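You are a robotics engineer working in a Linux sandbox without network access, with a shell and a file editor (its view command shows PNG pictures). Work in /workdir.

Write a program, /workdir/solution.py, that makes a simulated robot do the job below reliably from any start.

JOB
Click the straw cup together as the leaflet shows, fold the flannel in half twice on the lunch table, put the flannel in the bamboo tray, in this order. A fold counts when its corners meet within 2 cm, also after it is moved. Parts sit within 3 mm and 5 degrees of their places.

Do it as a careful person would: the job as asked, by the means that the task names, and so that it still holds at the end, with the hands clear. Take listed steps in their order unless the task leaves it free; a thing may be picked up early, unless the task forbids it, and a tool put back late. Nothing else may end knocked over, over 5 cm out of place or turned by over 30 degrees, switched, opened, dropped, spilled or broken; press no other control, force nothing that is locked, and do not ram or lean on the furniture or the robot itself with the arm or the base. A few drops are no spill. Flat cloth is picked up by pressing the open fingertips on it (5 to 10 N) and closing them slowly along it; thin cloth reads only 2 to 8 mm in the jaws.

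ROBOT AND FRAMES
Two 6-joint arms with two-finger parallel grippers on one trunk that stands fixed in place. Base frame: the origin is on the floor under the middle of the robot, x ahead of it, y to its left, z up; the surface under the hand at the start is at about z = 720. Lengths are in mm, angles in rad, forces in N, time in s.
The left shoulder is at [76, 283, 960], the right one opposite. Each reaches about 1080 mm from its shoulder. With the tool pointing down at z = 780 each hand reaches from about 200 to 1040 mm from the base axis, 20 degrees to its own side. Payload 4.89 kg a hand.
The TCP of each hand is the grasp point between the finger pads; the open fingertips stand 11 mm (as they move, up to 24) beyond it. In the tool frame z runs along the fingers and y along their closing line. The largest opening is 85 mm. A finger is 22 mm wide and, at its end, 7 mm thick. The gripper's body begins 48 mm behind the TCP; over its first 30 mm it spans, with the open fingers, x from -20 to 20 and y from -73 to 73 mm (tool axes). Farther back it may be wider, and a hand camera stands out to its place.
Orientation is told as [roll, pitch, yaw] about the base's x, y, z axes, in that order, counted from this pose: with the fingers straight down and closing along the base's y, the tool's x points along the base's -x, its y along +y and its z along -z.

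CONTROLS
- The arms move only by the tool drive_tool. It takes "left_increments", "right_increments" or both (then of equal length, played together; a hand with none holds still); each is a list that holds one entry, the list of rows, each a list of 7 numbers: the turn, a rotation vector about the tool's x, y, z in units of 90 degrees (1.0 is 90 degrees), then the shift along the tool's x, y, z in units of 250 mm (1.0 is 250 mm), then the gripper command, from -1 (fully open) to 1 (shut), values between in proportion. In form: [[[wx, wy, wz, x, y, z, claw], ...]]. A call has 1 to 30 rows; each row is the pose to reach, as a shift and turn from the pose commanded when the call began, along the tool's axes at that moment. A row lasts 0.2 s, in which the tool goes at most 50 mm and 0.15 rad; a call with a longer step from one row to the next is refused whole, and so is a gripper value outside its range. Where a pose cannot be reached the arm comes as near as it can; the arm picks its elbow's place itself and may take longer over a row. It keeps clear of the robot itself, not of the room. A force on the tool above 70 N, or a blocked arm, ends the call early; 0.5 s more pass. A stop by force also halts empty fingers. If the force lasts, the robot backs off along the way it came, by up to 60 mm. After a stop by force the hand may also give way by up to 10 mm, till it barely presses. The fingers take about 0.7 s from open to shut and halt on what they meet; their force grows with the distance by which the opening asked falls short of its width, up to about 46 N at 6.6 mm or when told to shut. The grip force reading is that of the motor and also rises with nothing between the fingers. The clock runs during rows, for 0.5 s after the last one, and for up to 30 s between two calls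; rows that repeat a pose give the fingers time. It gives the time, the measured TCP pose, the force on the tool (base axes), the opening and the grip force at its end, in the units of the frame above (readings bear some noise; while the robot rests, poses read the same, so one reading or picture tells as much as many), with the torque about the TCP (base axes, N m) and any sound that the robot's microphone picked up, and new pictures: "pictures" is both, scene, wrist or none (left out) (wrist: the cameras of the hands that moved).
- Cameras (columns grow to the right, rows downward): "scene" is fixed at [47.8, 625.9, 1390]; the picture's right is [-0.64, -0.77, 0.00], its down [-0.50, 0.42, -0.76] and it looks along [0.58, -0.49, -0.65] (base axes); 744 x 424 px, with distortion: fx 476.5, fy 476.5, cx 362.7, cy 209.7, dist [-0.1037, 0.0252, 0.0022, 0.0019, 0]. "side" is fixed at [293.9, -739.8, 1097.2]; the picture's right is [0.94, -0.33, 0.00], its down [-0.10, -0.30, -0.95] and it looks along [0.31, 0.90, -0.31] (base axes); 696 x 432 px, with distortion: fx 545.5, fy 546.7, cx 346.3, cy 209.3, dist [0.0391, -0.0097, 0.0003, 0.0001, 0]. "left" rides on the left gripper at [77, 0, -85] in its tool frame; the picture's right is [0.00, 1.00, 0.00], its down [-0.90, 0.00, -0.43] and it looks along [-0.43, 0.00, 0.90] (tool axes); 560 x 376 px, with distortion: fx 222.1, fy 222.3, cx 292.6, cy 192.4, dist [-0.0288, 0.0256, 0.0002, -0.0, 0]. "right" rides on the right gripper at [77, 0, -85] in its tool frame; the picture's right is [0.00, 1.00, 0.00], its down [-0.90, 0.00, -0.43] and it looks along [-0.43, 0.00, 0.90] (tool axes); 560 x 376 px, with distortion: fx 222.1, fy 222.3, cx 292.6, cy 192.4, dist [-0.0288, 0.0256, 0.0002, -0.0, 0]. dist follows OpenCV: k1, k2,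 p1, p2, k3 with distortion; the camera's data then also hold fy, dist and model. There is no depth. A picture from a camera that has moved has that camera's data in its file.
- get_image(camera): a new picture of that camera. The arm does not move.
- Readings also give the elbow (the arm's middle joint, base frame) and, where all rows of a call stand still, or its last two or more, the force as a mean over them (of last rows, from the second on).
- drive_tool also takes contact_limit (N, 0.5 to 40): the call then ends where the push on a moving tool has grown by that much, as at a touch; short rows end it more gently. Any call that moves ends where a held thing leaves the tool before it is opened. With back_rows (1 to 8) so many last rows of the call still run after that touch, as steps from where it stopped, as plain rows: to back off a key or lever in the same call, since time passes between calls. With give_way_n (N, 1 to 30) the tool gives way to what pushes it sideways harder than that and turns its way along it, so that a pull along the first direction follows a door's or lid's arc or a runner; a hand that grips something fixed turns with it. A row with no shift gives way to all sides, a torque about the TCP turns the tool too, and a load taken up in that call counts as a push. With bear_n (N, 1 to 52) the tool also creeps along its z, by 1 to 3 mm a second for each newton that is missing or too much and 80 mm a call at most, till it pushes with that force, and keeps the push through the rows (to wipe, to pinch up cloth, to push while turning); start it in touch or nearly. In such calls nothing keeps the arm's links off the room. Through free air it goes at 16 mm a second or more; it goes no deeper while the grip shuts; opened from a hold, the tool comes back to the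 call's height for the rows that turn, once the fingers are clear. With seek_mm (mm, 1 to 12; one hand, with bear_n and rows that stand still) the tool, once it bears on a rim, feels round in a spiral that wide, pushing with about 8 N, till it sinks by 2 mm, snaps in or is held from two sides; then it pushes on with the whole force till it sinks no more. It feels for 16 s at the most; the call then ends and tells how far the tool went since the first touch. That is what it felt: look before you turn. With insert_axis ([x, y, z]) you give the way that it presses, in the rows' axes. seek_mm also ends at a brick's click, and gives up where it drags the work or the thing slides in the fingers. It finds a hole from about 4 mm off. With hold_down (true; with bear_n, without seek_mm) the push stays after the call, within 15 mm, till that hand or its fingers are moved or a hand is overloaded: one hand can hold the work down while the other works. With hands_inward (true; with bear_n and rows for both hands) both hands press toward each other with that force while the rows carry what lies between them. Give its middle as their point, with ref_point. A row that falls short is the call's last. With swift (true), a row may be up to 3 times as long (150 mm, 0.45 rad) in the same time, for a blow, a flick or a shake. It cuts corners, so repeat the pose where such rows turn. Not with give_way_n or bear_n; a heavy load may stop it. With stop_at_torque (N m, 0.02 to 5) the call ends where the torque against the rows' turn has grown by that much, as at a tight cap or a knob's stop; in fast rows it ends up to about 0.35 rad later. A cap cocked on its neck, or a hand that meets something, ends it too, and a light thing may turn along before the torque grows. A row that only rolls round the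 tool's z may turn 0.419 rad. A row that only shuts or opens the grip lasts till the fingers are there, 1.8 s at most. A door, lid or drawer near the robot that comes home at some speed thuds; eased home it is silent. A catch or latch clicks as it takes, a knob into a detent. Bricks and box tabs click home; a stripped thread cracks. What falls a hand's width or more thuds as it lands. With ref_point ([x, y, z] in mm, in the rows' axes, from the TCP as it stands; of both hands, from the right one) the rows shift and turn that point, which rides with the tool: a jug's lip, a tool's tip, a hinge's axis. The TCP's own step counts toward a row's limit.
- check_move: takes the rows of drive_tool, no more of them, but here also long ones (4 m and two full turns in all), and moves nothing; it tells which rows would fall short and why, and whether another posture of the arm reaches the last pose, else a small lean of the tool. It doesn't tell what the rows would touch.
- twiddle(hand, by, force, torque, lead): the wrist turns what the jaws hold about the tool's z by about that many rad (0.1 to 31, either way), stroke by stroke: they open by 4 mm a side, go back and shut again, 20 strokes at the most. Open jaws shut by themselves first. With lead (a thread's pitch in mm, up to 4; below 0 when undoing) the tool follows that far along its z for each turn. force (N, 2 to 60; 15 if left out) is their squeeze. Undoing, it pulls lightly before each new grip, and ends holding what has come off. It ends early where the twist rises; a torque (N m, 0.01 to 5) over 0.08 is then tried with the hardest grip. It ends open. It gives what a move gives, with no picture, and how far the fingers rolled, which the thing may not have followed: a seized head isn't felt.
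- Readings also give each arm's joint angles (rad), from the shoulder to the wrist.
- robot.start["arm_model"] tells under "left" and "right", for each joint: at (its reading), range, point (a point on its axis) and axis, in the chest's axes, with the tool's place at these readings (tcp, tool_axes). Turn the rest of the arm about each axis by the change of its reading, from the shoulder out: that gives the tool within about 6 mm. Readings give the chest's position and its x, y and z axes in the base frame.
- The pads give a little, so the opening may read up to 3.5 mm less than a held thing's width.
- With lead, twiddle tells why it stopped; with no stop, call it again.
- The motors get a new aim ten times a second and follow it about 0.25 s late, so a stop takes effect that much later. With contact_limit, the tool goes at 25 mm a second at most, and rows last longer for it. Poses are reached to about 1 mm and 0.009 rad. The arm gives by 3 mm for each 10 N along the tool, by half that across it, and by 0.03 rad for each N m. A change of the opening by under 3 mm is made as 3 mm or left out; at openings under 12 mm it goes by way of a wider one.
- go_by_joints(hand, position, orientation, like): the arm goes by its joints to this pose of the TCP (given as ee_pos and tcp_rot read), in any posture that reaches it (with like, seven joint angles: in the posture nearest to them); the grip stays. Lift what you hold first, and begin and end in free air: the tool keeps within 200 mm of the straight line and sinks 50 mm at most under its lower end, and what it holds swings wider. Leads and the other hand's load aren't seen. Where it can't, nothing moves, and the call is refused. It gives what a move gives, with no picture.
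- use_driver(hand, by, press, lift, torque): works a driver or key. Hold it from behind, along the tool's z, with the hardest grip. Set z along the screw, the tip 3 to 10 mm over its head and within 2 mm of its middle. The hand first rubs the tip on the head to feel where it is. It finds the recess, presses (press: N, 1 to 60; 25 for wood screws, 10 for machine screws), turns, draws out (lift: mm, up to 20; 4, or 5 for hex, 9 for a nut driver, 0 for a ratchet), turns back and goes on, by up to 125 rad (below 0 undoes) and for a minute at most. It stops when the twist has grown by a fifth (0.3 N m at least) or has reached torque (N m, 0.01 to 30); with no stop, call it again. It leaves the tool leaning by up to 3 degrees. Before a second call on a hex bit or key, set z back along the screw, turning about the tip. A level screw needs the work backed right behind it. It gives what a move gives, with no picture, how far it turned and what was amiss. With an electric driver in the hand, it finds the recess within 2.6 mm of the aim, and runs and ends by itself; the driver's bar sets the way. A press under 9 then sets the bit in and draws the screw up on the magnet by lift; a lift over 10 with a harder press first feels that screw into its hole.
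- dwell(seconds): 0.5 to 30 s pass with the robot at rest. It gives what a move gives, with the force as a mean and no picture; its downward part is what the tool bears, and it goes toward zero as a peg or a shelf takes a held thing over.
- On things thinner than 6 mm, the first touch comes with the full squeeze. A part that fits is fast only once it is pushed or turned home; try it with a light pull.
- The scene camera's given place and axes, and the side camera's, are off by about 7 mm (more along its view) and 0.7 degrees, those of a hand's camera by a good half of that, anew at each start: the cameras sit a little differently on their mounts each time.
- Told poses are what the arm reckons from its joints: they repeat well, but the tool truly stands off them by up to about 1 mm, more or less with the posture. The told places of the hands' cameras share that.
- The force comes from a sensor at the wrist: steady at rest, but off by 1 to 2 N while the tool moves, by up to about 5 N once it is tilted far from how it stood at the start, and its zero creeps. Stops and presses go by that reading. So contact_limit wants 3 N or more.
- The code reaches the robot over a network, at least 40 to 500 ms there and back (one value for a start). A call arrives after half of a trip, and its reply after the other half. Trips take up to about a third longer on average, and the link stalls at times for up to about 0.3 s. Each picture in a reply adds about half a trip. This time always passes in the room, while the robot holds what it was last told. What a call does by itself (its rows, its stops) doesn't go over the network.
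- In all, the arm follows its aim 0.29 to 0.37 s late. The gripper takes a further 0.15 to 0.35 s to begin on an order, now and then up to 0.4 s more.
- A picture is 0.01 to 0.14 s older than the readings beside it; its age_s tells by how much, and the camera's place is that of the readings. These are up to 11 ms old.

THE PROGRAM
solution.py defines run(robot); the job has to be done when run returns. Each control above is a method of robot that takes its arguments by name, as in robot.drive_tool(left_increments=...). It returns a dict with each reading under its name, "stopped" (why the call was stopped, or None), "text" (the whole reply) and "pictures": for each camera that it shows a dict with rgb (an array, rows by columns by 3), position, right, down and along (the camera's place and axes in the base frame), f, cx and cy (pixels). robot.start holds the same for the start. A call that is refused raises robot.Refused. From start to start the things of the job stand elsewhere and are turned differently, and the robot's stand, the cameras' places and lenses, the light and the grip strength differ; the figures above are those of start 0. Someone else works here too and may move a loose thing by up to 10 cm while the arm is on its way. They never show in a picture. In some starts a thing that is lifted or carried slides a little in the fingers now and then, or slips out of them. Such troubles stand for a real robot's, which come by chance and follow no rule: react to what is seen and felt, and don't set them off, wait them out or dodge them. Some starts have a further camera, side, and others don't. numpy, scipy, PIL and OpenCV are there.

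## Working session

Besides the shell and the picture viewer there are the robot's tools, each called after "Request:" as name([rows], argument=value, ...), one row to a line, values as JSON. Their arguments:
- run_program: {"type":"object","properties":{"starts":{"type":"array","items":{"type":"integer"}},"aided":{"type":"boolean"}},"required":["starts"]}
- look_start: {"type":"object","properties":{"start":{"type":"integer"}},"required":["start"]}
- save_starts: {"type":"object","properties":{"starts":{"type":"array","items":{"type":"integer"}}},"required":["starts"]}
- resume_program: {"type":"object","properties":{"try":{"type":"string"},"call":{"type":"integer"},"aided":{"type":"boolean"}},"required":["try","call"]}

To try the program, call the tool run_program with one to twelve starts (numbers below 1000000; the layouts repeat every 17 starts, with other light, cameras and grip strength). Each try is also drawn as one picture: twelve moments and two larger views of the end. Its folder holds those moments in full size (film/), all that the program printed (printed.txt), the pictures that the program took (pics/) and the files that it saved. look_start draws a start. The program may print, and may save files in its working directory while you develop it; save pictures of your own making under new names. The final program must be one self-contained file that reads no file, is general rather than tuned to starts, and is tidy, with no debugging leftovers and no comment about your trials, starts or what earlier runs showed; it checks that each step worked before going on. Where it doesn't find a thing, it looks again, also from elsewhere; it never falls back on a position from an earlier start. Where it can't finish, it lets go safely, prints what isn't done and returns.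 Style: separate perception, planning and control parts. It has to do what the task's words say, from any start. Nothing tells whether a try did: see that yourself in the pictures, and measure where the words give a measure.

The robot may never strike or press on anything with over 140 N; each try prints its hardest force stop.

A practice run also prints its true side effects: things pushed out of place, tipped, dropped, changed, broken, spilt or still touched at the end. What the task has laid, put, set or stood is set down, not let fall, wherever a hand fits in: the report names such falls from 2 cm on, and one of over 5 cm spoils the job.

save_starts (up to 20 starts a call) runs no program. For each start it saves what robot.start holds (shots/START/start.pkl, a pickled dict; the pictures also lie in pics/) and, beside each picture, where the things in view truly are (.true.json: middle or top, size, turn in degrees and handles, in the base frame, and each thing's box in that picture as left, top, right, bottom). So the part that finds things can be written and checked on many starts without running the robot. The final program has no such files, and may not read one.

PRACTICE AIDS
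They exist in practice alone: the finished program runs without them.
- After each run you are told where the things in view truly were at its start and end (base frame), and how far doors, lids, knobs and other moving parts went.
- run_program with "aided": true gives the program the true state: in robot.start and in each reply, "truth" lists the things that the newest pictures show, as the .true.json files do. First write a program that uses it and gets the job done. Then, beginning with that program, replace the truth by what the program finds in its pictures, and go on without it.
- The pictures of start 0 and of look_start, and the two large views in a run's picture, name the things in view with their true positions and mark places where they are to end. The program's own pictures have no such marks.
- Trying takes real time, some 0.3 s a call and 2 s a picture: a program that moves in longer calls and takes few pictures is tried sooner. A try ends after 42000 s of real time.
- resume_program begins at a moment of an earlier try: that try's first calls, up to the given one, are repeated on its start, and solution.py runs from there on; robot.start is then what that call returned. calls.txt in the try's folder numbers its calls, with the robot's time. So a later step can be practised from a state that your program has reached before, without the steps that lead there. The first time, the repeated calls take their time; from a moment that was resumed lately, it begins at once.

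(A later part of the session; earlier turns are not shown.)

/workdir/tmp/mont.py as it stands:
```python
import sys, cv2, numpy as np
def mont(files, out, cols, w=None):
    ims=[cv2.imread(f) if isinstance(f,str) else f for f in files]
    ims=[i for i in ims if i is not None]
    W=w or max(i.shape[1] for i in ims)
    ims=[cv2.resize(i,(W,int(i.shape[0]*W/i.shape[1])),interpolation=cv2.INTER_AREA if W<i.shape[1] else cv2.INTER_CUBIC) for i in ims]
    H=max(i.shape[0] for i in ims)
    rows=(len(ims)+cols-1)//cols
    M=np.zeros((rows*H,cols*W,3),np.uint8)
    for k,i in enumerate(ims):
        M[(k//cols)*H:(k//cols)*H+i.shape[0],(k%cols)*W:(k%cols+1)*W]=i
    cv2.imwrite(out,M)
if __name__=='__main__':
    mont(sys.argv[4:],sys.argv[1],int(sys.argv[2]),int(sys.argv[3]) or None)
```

View /workdir/tmp/a.png

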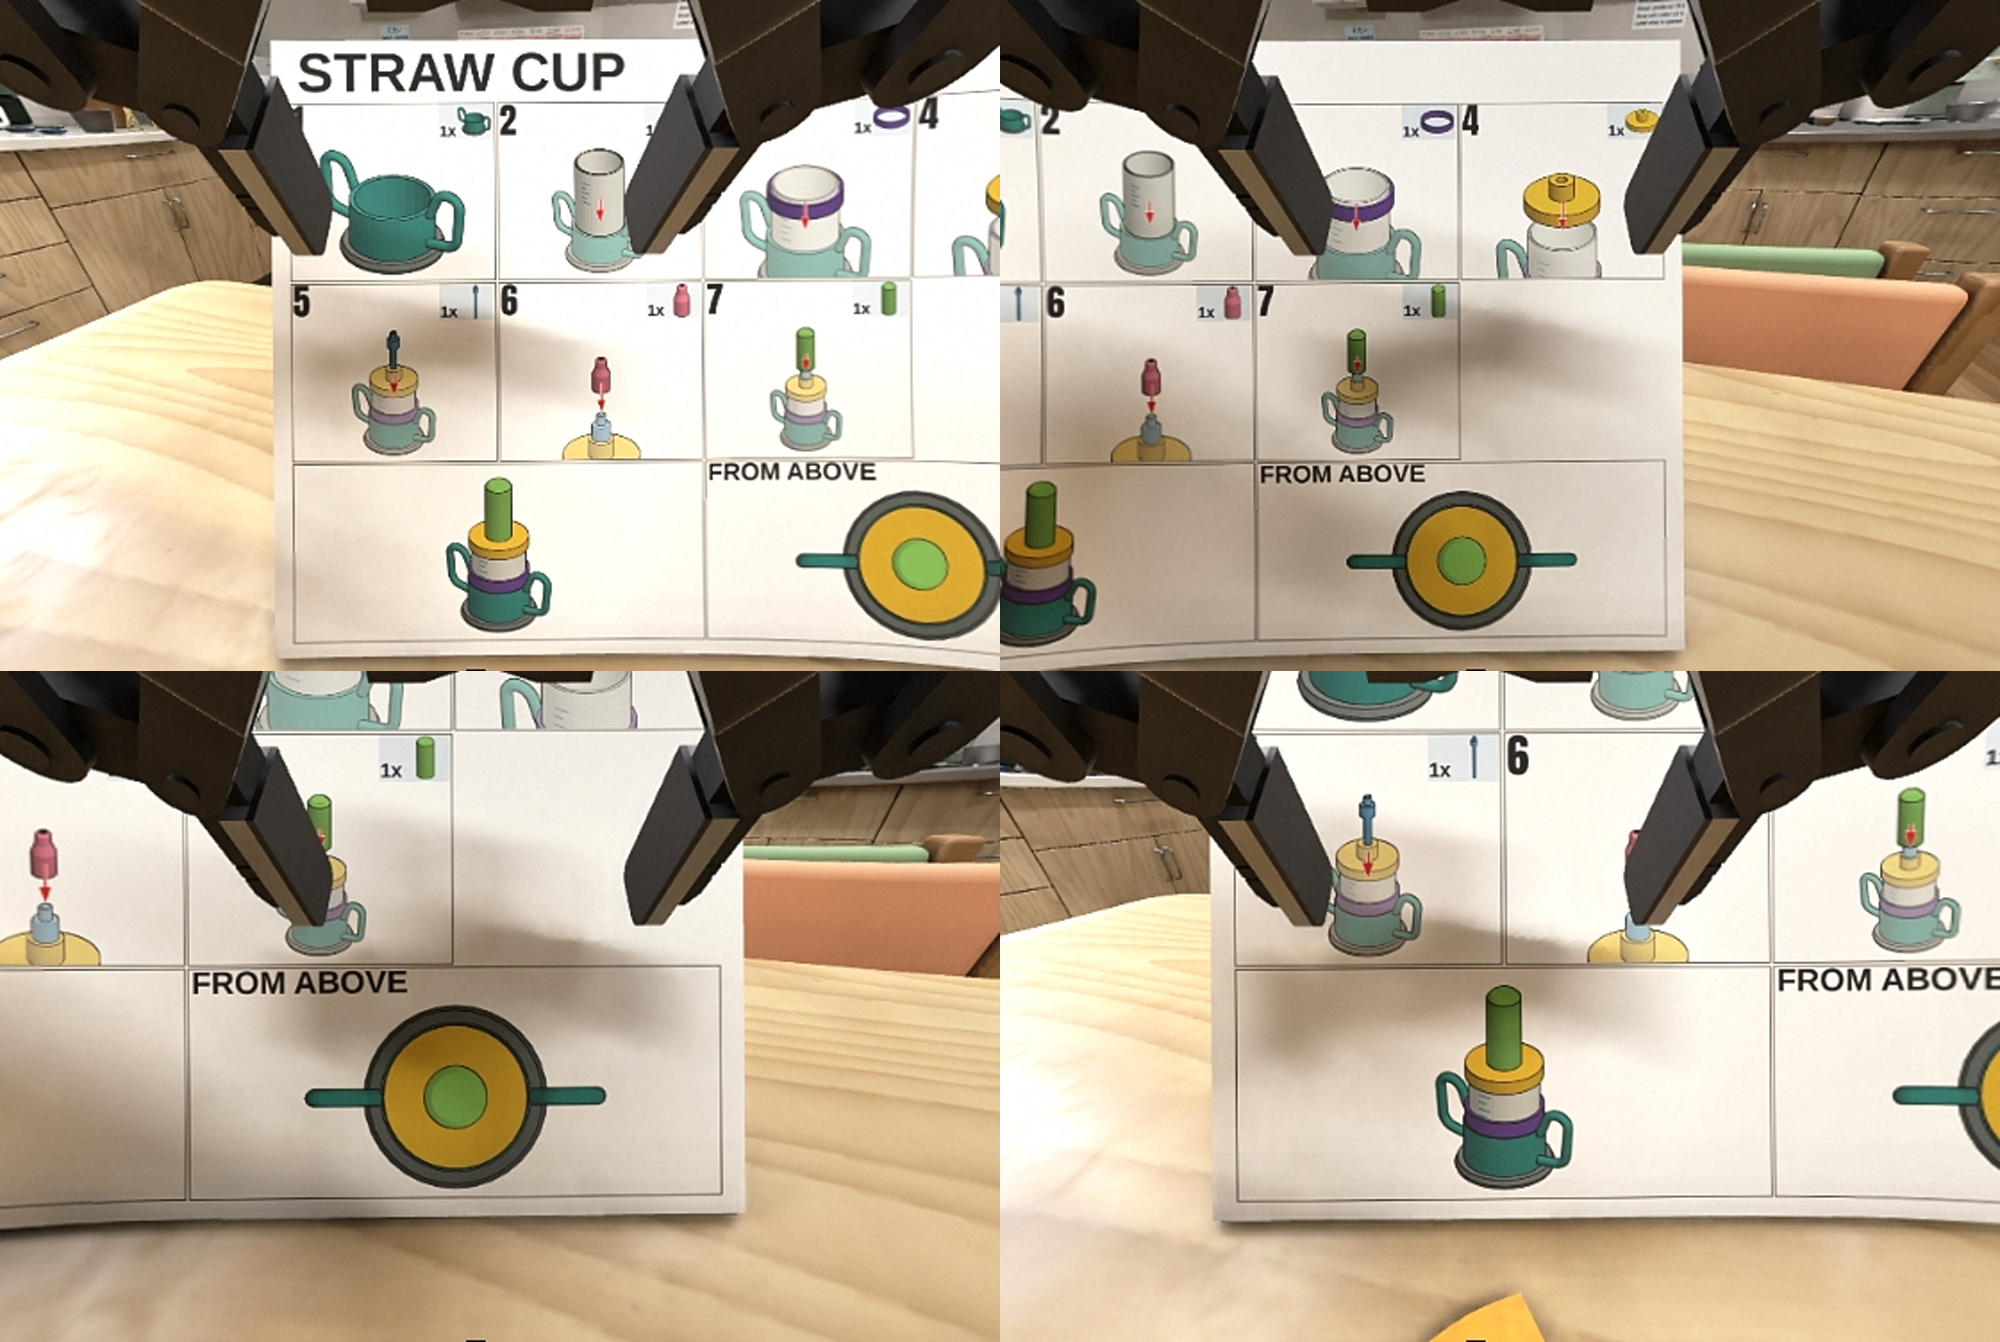

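View /workdir/tmp/b.png

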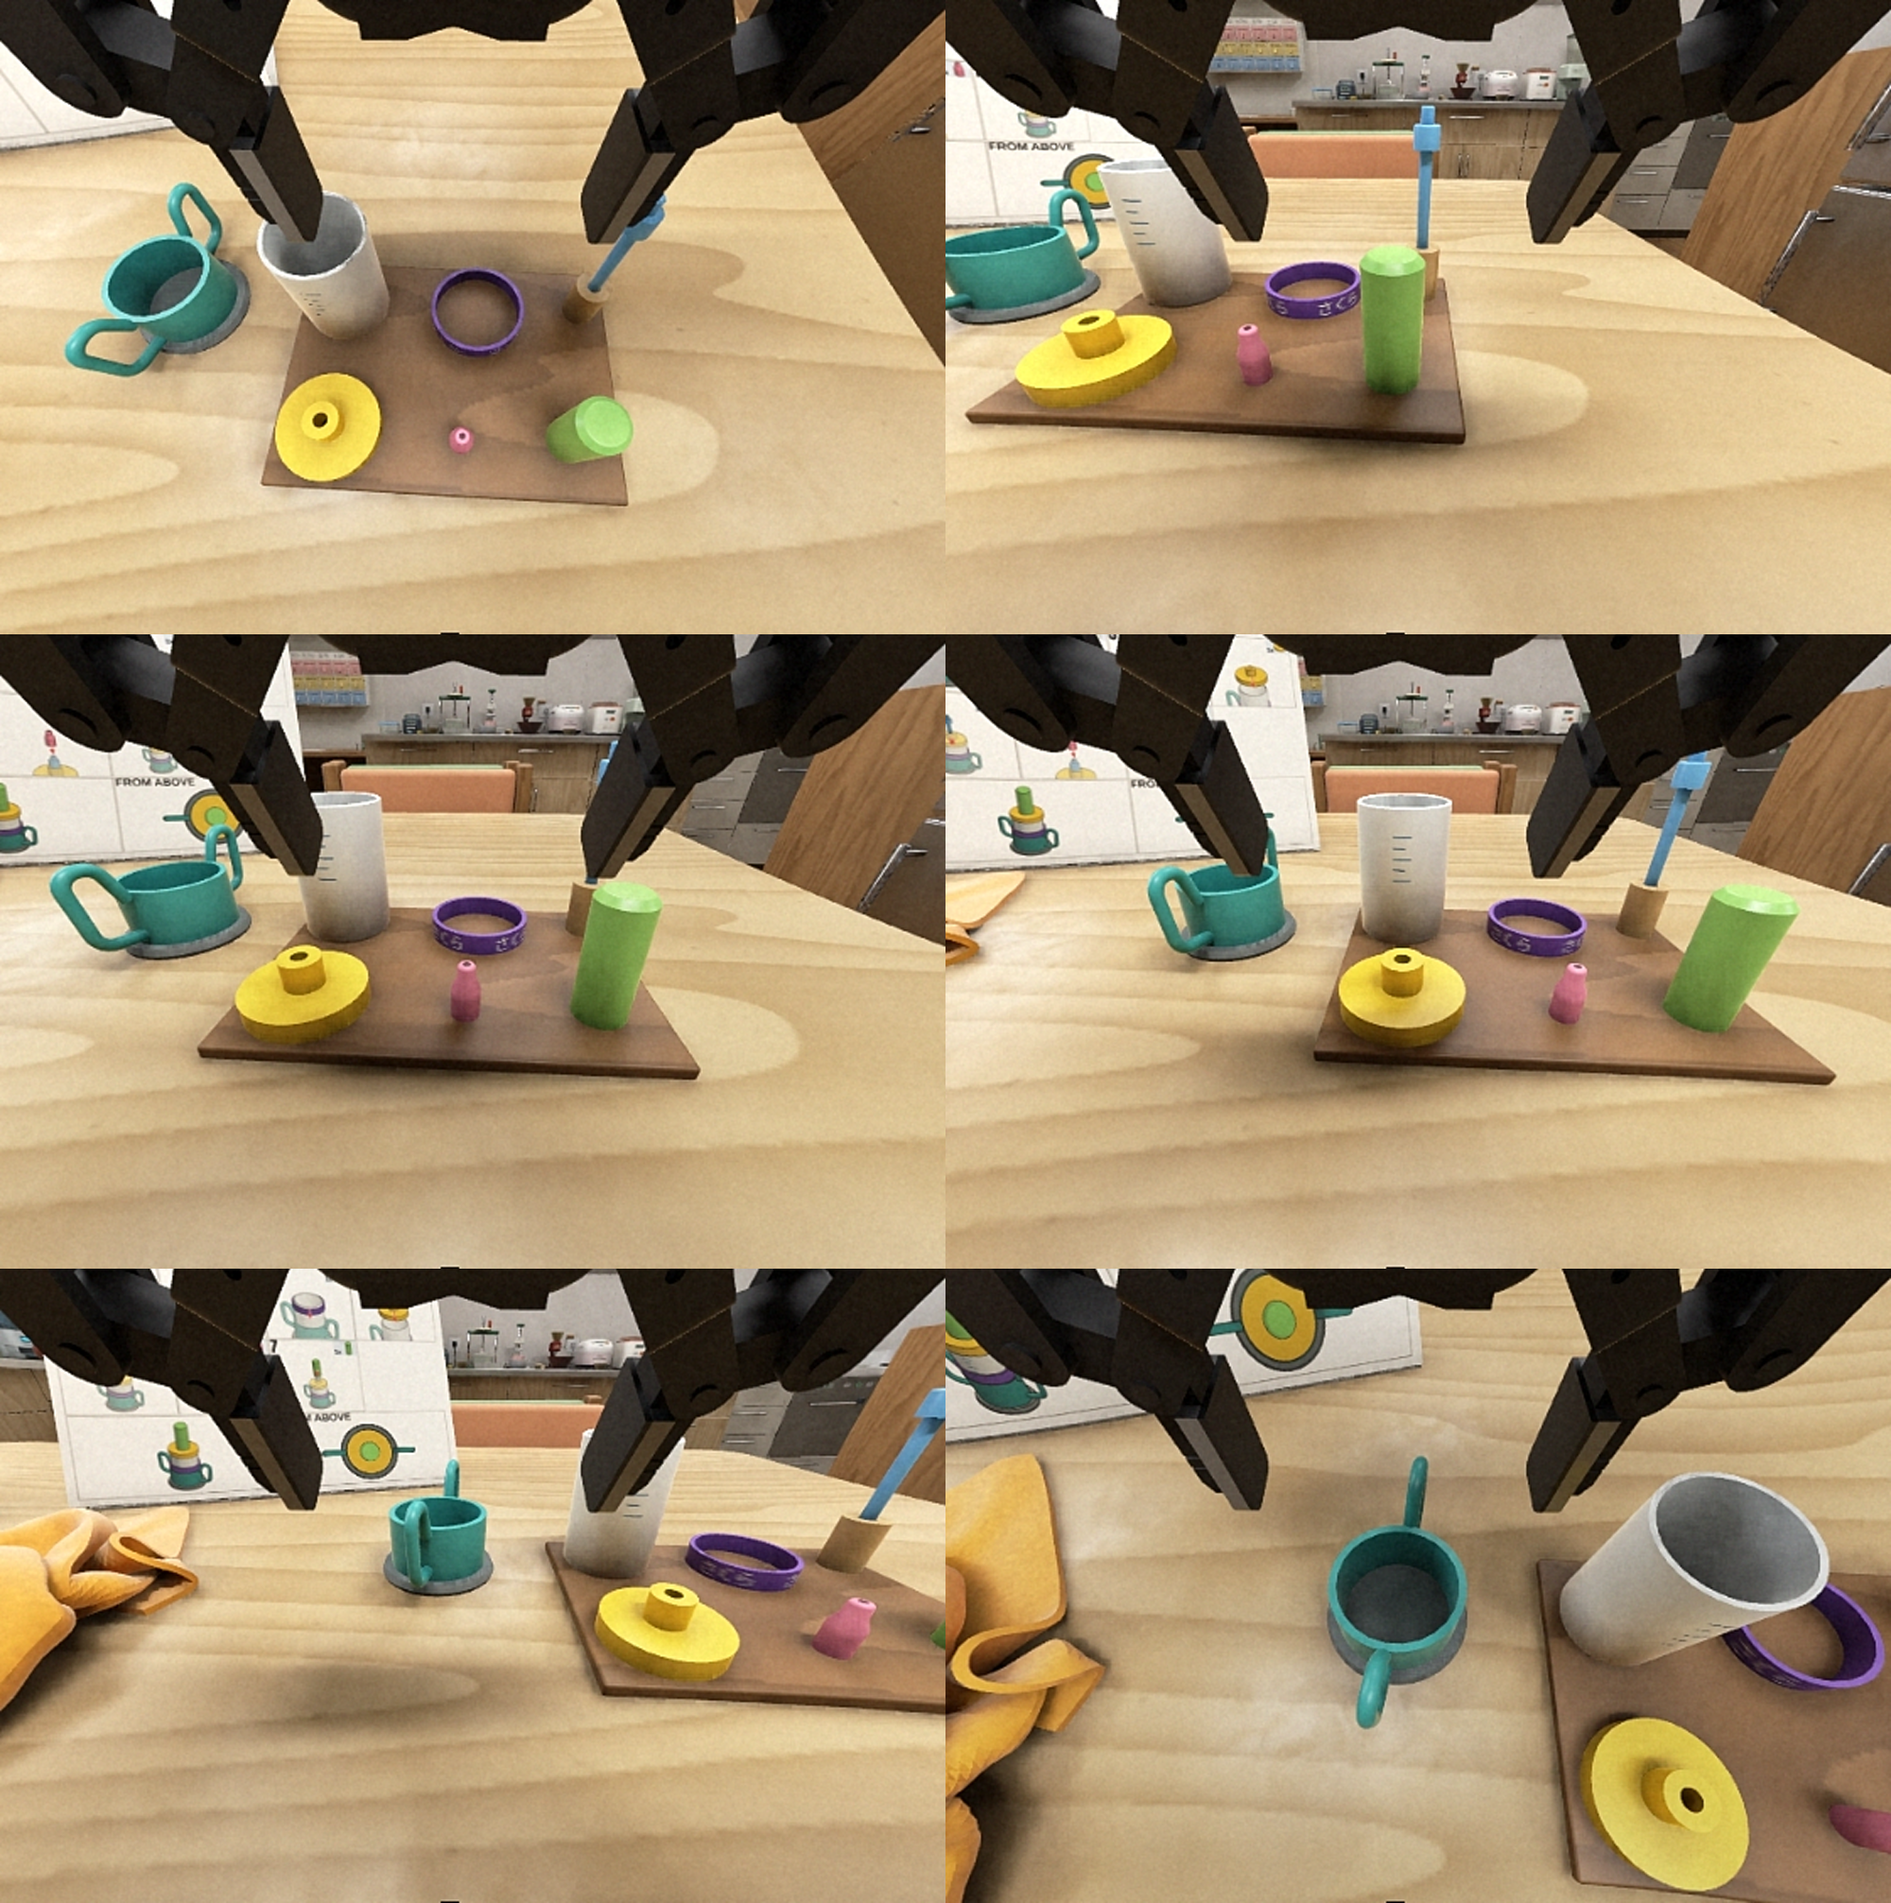

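```bash
cd /workdir; cat > tmp/camlib.py <<'E'
import json, cv2, numpy as np
from scipy.spatial.transform import Rotation as Rot
def load(path):
    d=json.load(open(path.replace('.png','.json')))
    d['rgb']=cv2.imread(path)[:,:,::-1].copy()
    return d
def axes(d):
    A=np.array([d['right'],d['down'],d['along']],float).T
    u,_,v=np.linalg.svd(A); return u@v
def project(d,P,corr=np.zeros(6)):
    A=axes(d); c=np.array(d['position'])+A@corr[:3]; A=A@Rot.from_rotvec(corr[3:]).as_matrix()
    q=(np.asarray(P,float)-c)@A
    x,y=q[...,0]/q[...,2],q[...,1]/q[...,2]
    k1,k2,p1,p2,k3=d['dist']; r2=x*x+y*y; f=1+k1*r2+k2*r2*r2+k3*r2**3
    return np.stack([d['f']*(x*f+2*p1*x*y+p2*(r2+2*x*x))+d['cx'],d['fy']*(y*f+p1*(r2+2*y*y)+2*p2*x*y)+d['cy']],-1)
def circle(x,y,z,r,n=90):
    a=np.linspace(0,2*np.pi,n,endpoint=False)
    return np.stack([x+r*np.cos(a),y+r*np.sin(a),np.full(n,z)],-1)
E
cat > tmp/geo.py <<'E'
import sys; sys.path.insert(0,'tmp')
from camlib import *
from mont import mont
from scipy.optimize import least_squares
from scipy.ndimage import map_coordinates
P='runs/002_start0/pics/'
V=[load(P+f'{k:03d}_right.png') for k in (10,12,13,15,16,19)]
c,s=np.cos(np.radians(-93)),np.sin(np.radians(-93))
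pos=dict(holder=(649,-45),liner=(646,-169),band=(639,-264),straw=(644,-342),lid=(556,-168),mouth=(548,-252),cover=(549,-322))
# circles: part, r, z
C=[('holder',34,766),('holder',30.5,766),('holder',42,724),('liner',30,818),('liner',27.5,818),('liner',30,728),('band',33.5,742),('band',30.5,742),('band',33.5,728),('lid',33,742),('lid',33,728),('lid',11.5,756),('lid',4.5,756),('lid',11.5,742),
('straw',8,842),('straw',8,830),('straw',4,852),('straw',4,765),('straw',11,765),('mouth',7.5,728),('mouth',7.5,744),('mouth',4.5,758),('cover',14.5,728),('cover',14.5,793),('cover',12,796)]
corr=np.array(eval(sys.argv[1])) if len(sys.argv)>1 else np.zeros(6)
def crops(V,C,pos,corr,parts,out):
    ims=[]
    for part in parts:
        for d in V:
            pts=[project(d,circle(*pos[p],z,r,60),corr) for p,r,z in C if p==part]
            a=np.concatenate(pts); m=(a.min(0)+a.max(0))/2; h=(a.max(0)-a.min(0)).max()/2+8
            S=160/h
            M=np.array([[S,0,160-S*m[0]],[0,S,160-S*m[1]]])
            im=cv2.warpAffine(d['rgb'][:,:,::-1],M,(320,320),flags=cv2.INTER_CUBIC)
            for q in pts:
                for u in q@M[:,:2].T+M[:,2]: cv2.circle(im,tuple(int(v*16) for v in u),10,(0,0,255),-1,cv2.LINE_AA,4)
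            ims.append(cv2.rotate(im,cv2.ROTATE_180))
    mont(ims,out,len(V))
if __name__=='__main__':
    crops(V,C,pos,corr,list(pos),'tmp/a.png')
E
python3 tmp/geo.py
```

```text
(no output)
```

View /workdir/tmp/a.png

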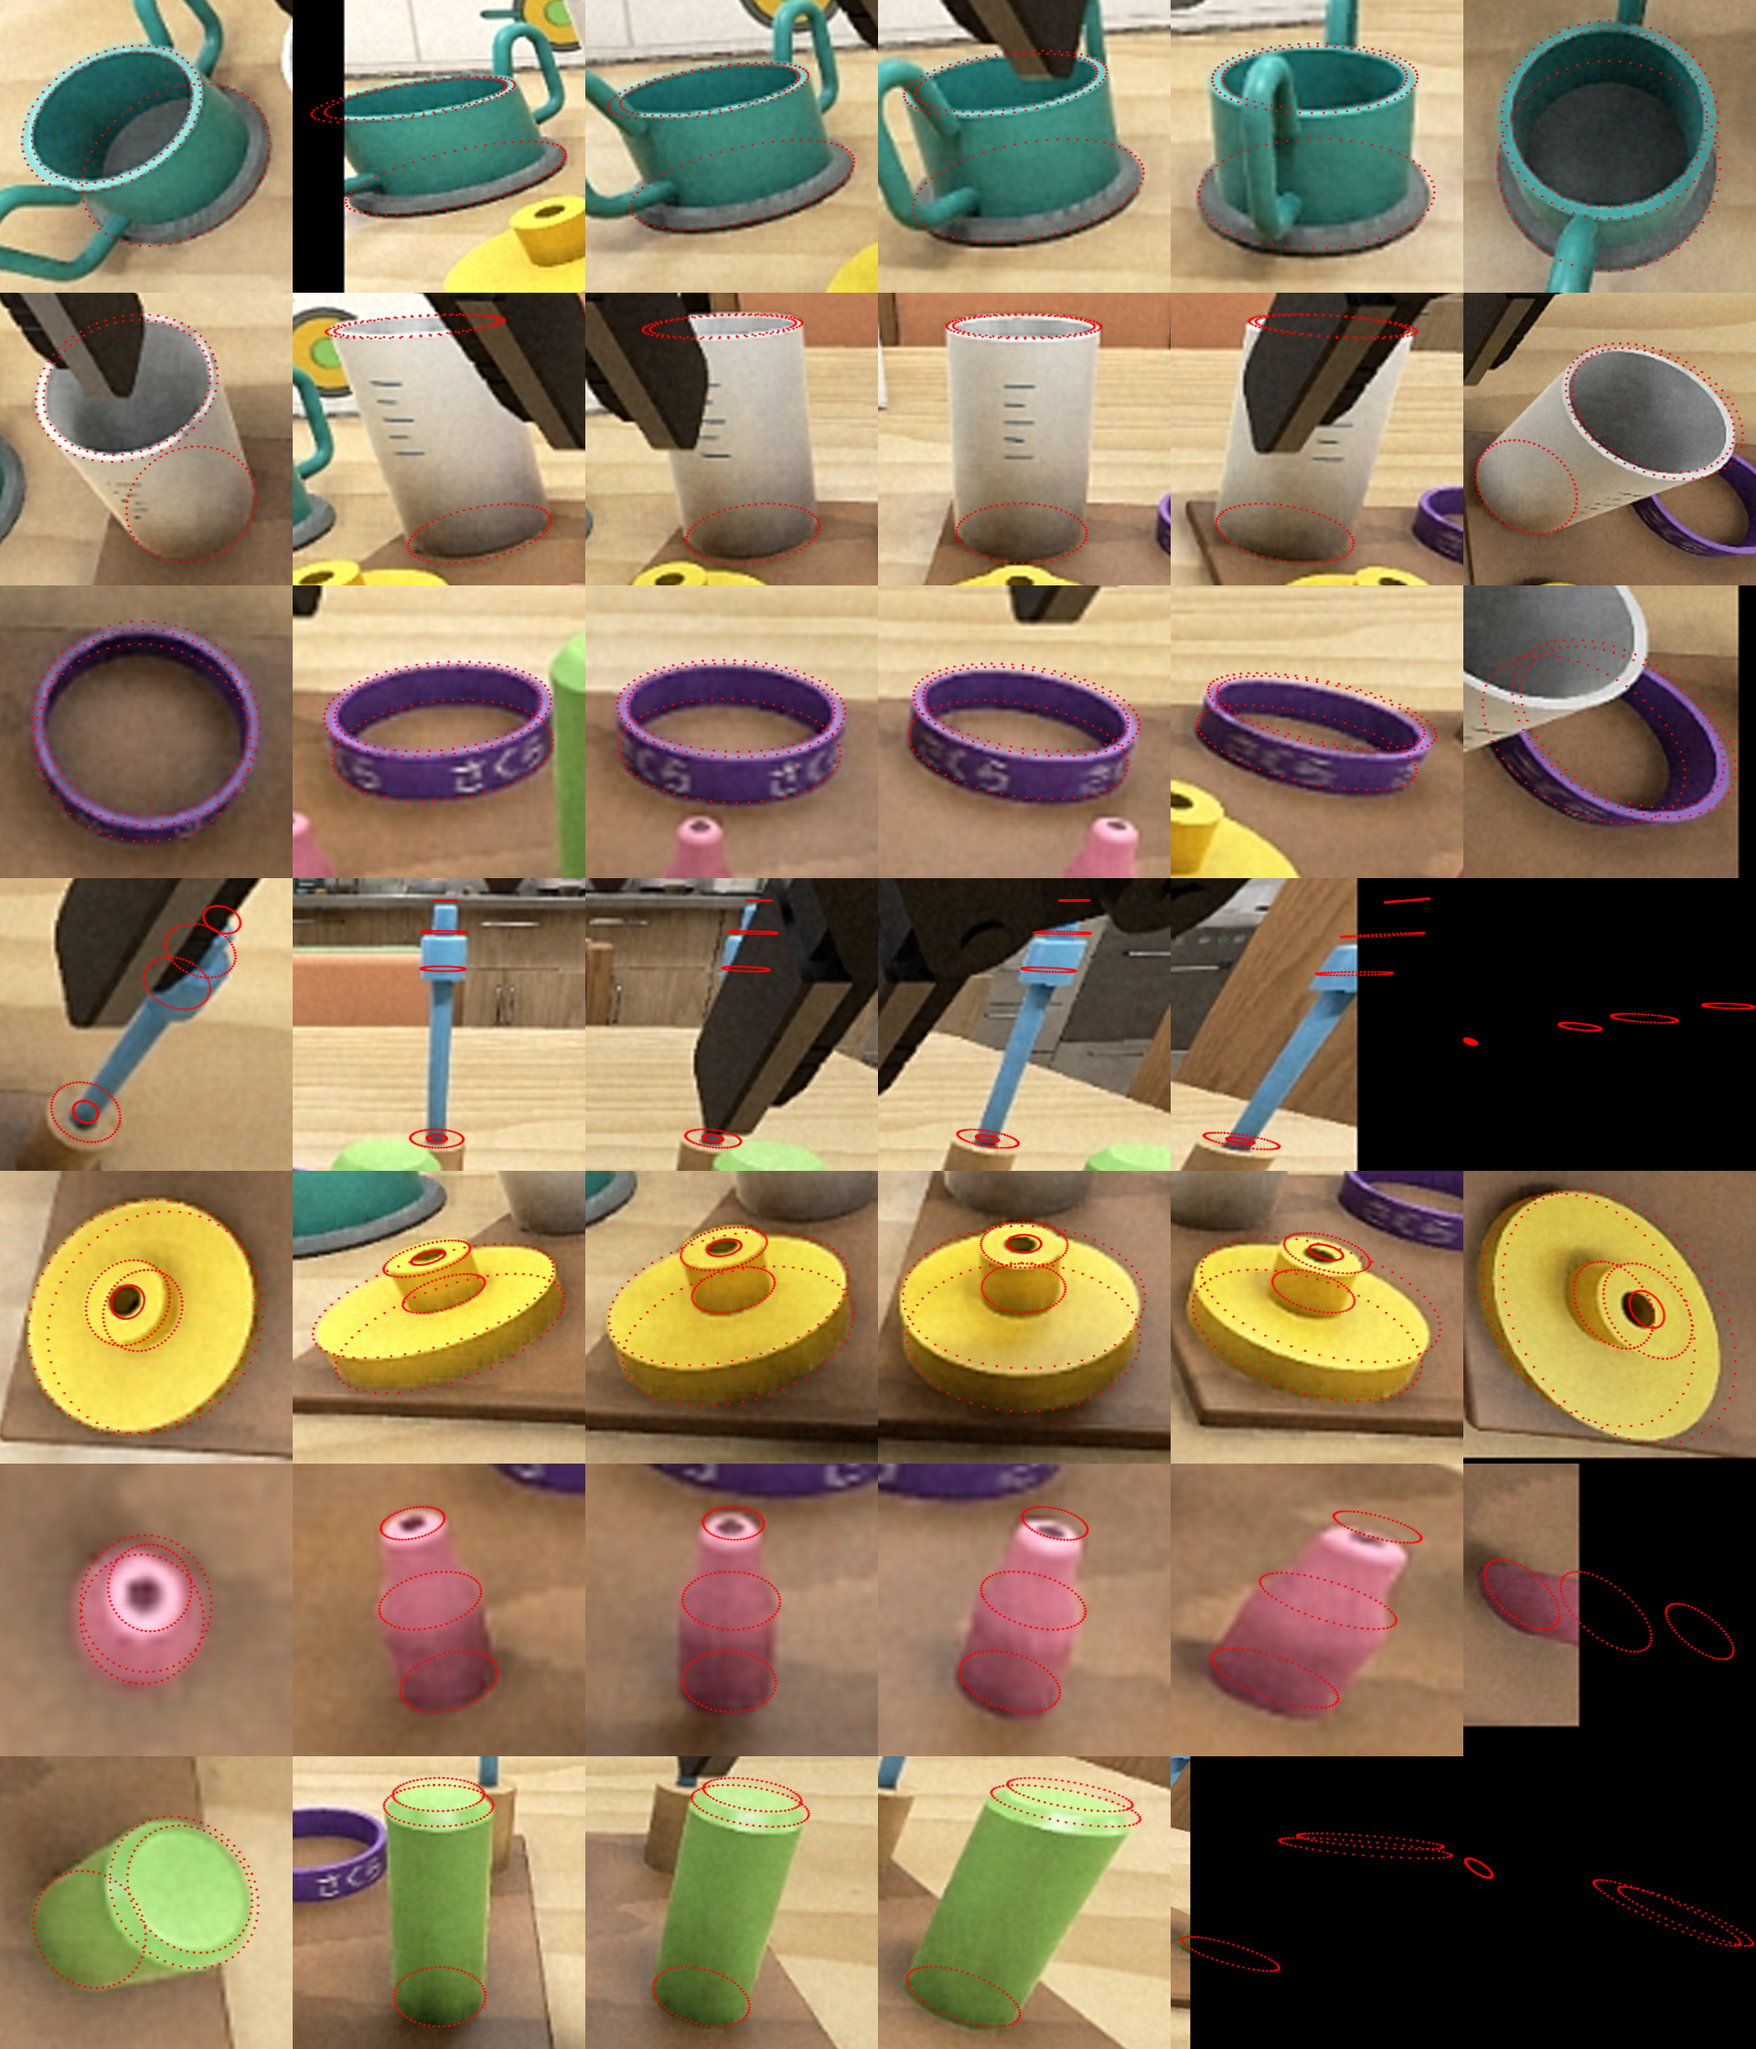

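```bash
cd /workdir; cat > tmp/explib.py <<'E'
import numpy as np, cv2, time
from scipy.spatial.transform import Rotation as Rot
R0=np.diag([-1.,1,-1])
def rpy(r,p,y): return Rot.from_euler('xyz',[r,p,y]).as_matrix()@R0
def yawR(d,pitch=0): return rpy(0,np.radians(pitch),np.radians(d))
def tip(g): return 24-57.15*(1-np.sqrt(1-(-0.103+g/114.3)**2))
STD=('time_s','ee_pos','tcp_rot','contact_force','mean force','ft_torque','finger_gap','grip_force','joint angles','elbow','joints allow','chest')
def extra(r): return ' | '.join(l for l in r['text'].split('\n') if not any(k in l.split(':')[0] for k in STD))
class Arm:
    def __init__(s,robot,hand):
        s.robot=robot;s.hand=hand;s.r=robot.start;s.sync();s.gap=robot.start[hand+'_finger_gap'] if robot.start[hand+'_grip_force']<15 else 0
    def sync(s):
        s.p=np.array(s.r[s.hand+'_ee_pos']);s.R=rpy(*s.r[s.hand+'_tcp_rot'])
    def rows(s,p,R,gap,step=45,hold=0,n=None):
        d=s.R.T@(p-s.p); w=Rot.from_matrix(s.R.T@R).as_rotvec()
        n=n or max(1,int(np.ceil(max(np.linalg.norm(d)/step,np.linalg.norm(w)/0.14))))
        rows=[list(w*k/n/(np.pi/2))+list(d*k/n/250)+[float(np.clip(1-2*gap/85,-1,1))] for k in range(1,n+1)]
        return rows+[rows[-1]]*hold
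    def log(s,tag,t):
        r=s.r;h=s.hand
        print(tag,h[0],'goal',s.p.round(1),'->',r[h+'_ee_pos'],r[h+'_tcp_rot'],'F',r[h+'_contact_force'],'T',r[h+'_ft_torque'],'gap',r[h+'_finger_gap'],r[h+'_grip_force'],r['stopped'],r['time_s'],round(time.time()-t,1),extra(r),flush=True)
    def go(s,p=None,R=None,gap=None,step=45,hold=0,tag='',n=None,**kw):
        R=s.R if R is None else R
        gap=s.gap if gap is None else gap
        p=s.p.copy() if p is None else np.array(p,float)
        rows=s.rows(p,R,gap,step,hold,n)
        t=time.time()
        s.r=r=s.robot.drive_tool(**{s.hand+'_increments':[rows]},**kw)
        s.p=p;s.R=R;s.gap=gap
        s.log(tag,t)
        if r['stopped'] or 'bear_n' in kw: s.sync()
        return r
    def z(s,z,**kw): return s.go([s.p[0],s.p[1],z],**kw)
    def fine(s,p,**kw):
        p=np.array(p,float); s.go(p,**kw)
        e=p-np.array(s.r[s.hand+'_ee_pos'])
        if np.linalg.norm(e[:2])>0.3: s.go(s.p+e,tag='  corr')
        return s.r
def truth(r,name):
    for t in r.get('truth',[]):
        if name in t['name']: return t
E
cat tmp/explib.py > solution.py; cat >> solution.py <<'E'
def run(robot):
    T=lambda n: truth(robot.start,n)
    A=Arm(robot,'right')
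    h=np.array(T('holder')['centre'][:2]);hy=T('holder')['yaw']
    plan=[('liner',728,60,-11,66,766,725,80),('band',728,67,-60,1.5,815,766,82),('lid',728,23,0,14.5,815,805,45),('blue',728,16,0,98,833,737,35),('mouth',728,15,-90,2,861,849,35),('cover',728,29,-90,40,879,819,50)]
    for name,z0,w,yaw,ht,entry,seat,op in plan:
        c=np.array(T(name)['centre'][:2]); off=ht+tip(w)
        print('=====',name,off)
        A.go([*c,max(A.p[2],900)],yawR(yaw),gap=op)
        A.fine([*c,z0+off],step=30)
        A.go(gap=w-4 if name in('liner',) else 0,tag='grip')
        top=max(entry+off+15,z0+off+60)
        A.z(top)
        A.go([*h,top],yawR(hy))
        r=A.fine([*h,entry+off+4],pictures='both')
        A.z(seat+off-8,step=5,contact_limit=6,tag='touch')
        A.go(bear_n=25,hold=8,tag='bear')
        r=A.go(gap=op,tag='open')
        r=A.z(max(A.p[2]+60,entry+60),pictures='both'); print(truth(r,name),truth(r,'holder'))
        A.z(940)
E
```

```text
(no output)
```

Request:
run_program(starts=[0], aided=true)

```text
start 0: the program ran to its end; ended at 176 s after 76 calls; force stops 1, the hardest at 70 N; side effects: none; picture: runs/003_start0/film.png
truly, at the start (base frame, mm): two-handled cup holder middle [649.0, -45.0, 756.0], turned -11.0 degrees; white cup liner middle [646.0, -169.0, 773.0], turned -93.0 degrees; purple name band middle [639.0, -264.0, 735.0], turned -93.0 degrees; blue straw middle [644.0, -342.0, 790.0], turned -93.0 degrees; yellow cup lid middle [556.0, -168.0, 742.0], turned -93.0 degrees; pink mouthpiece middle [548.0, -252.0, 743.0], turned -93.0 degrees; green straw cover middle [549.0, -322.0, 762.0], turned -93.0 degrees; flannel middle [595.0, 195.0, 738.0], its own corners [[499.0, 207.0, 723.0], [582.0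, 133.0, 723.0], [771.0, 226.0, 723.0], [561.0, 301.0, 725.0]], 38% lying open; lunch table top [750.0, 100.0, 720.0], turned 180.0 degrees; cloth tray top [519.0, 421.0, 725.0], turned -70.0 degrees; bamboo tray middle [519.0, 421.0, 729.0], turned -70.0 degrees; cup parts board middle [598.0, -245.0, 742.0], turned -93.0 degrees; straw cup leaflet middle [914.0, 163.0, 853.0], turned -75.0 degrees
truly, at the end (base frame, mm): two-handled cup holder middle [650.0, -44.0, 756.0], turned -11.0 degrees; white cup liner middle [647.0, -150.0, 773.0], turned -90.0 degrees; purple name band middle [650.0, -45.0, 773.0], turned -44.0 degrees; blue straw middle [646.0, -341.0, 790.0], turned -103.0 degrees; yellow cup lid middle [651.0, -44.0, 794.0], turned -103.0 degrees; pink mouthpiece middle [637.0, -48.0, 824.0], turned -14.0 degrees; green straw cover middle [636.0, -47.0, 833.0], turned -16.0 degrees; flannel middle [595.0, 195.0, 738.0], its own corners [[499.0, 207.0, 723.0], [582.0, 133.0, 723.0], [771.0, 226.0, 723.0], [561.0, 301.0, 725.0]], 38% lying open; lunch table top [750.0, 100.0, 720.0], turned 180.0 degrees; cloth tray top [519.0, 421.0, 725.0], turned -70.0 degrees; bamboo tray middle [519.0, 421.0, 729.0], turned -70.0 degrees; cup parts board middle [600.0, -244.0, 742.0], turned -92.0 degrees; straw cup leaflet middle [914.0, 163.0, 853.0], turned -75.0 degrees
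  940.] -> [549.3, -322.1, 939.1] [0.0, 0.0, -1.569] F [0.0, -0.4, 0.5] T [0.08, 0.0, 0.01] gap 49.5 0.2 None 149.6 12.8 stops so far: 1, the hardest at 70 N
 r goal [ 549.  -322.   791.3] -> [549.0, -322.0, 790.9] [-0.004, -0.002, -1.569] F [0.2, 0.0, 0.6] T [0.0, 0.01, 0.02] gap 49.5 0.1 None 151.7 7.5 stops so far: 1, the hardest at 70 N
grip r goal [ 549.  -322.   791.3] -> [548.8, -322.3, 790.5] [-0.002, -0.002, -1.569] F [0.5, -0.1, 0.8] T [0.01, 0.06, 0.03] gap 28.8 45.7 None 154.4 15.2 stops so far: 1, the hardest at 70 N
 r goal [ 549.  -322.   957.3] -> [548.6, -321.7, 957.1] [-0.002, -0.002, -1.569] F [0.0, -0.2, -0.2] T [0.04, -0.01, -0.01] gap 28.8 45.9 None 156.4 14.3 stops so far: 1, the hardest at 70 N
 r goal [649.  -45.  957.3] -> [648.3, -44.4, 956.0] [-0.007, 0.0, -0.194] F [-0.2, -0.5, 0.8] T [0.11, -0.04, 0.01] gap 28.8 45.8 None 159.5 20.2 stops so far: 1, the hardest at 70 N
 r goal [649.  -45.  946.3] -> [649.0, -44.5, 945.9] [-0.005, 0.0, -0.196] F [0.5, -0.3, 0.9] T [0.03, 0.06, 0.02] gap 28.8 45.7 None 160.9 9.8 stops so far: 1, the hardest at 70 N
  corr r goal [649.  -45.5 946.8] -> [649.2, -44.7, 945.5] [-0.005, 0.0, -0.196] F [0.6, -0.2, 1.1] T [0.02, 0.08, 0.01] gap 28.8 46.1 None 162.8 11.1 stops so far: 1, the hardest at 70 N
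touch r goal [649.  -45.5 874.3] -> [648.9, -45.5, 873.8] [-0.005, 0.0, -0.196] F [0.6, -0.2, 0.4] T [0.03, 0.06, 0.0] gap 28.8 45.9 None 167.0 23.7 stops so far: 1, the hardest at 70 N
bear r goal [649.  -45.5 874.3] -> [648.9, -45.2, 843.3] [-0.005, 0.0, -0.196] F [0.0, -0.6, 6.0] T [0.09, 0.05, 0.02] gap 28.8 45.5 None 169.9 30.1 stops so far: 1, the hardest at 70 N
open r goal [648.9 -45.2 843.3] -> [648.9, -45.2, 843.3] [-0.005, 0.0, -0.196] F [-0.1, -0.3, 1.4] T [0.06, -0.03, 0.02] gap 50.1 0.0 None 172.2 20.8 stops so far: 1, the hardest at 70 N
 r goal [648.9 -45.2 939. ] -> [648.2, -46.0, 938.0] [-0.005, 0.0, -0.196] F [-0.1, -0.7, 0.4] T [0.09, -0.02, -0.01] gap 50.1 0.0 None 173.9 9.4 stops so far: 1, the hardest at 70 N
{'name': 'green straw cover', 'centre': [636.0, -47.0, 833.0], 'size': [29.0, 29.0, 68.0], 'yaw': -16.0, 'tilt': 27, 'foot_top_z': [794.0, 872.0]} {'name': 'two-handled cup holder', 'centre': [650.0, -44.0, 756.0], 'size': [140.0, 84.0, 72.0], 'yaw': -11.0, 'tilt': 0, 'foot_top_z': [720.0, 792.0]}
 r goal [648.9 -45.2 940. ] -> [648.7, -46.0, 938.7] [-0.005, 0.0, -0.196] F [0.6, 0.0, 0.9] T [0.03, 0.08, 0.0] gap 50.1 0.1 None 175.8 6.8 stops so far: 1, the hardest at 70 N
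```

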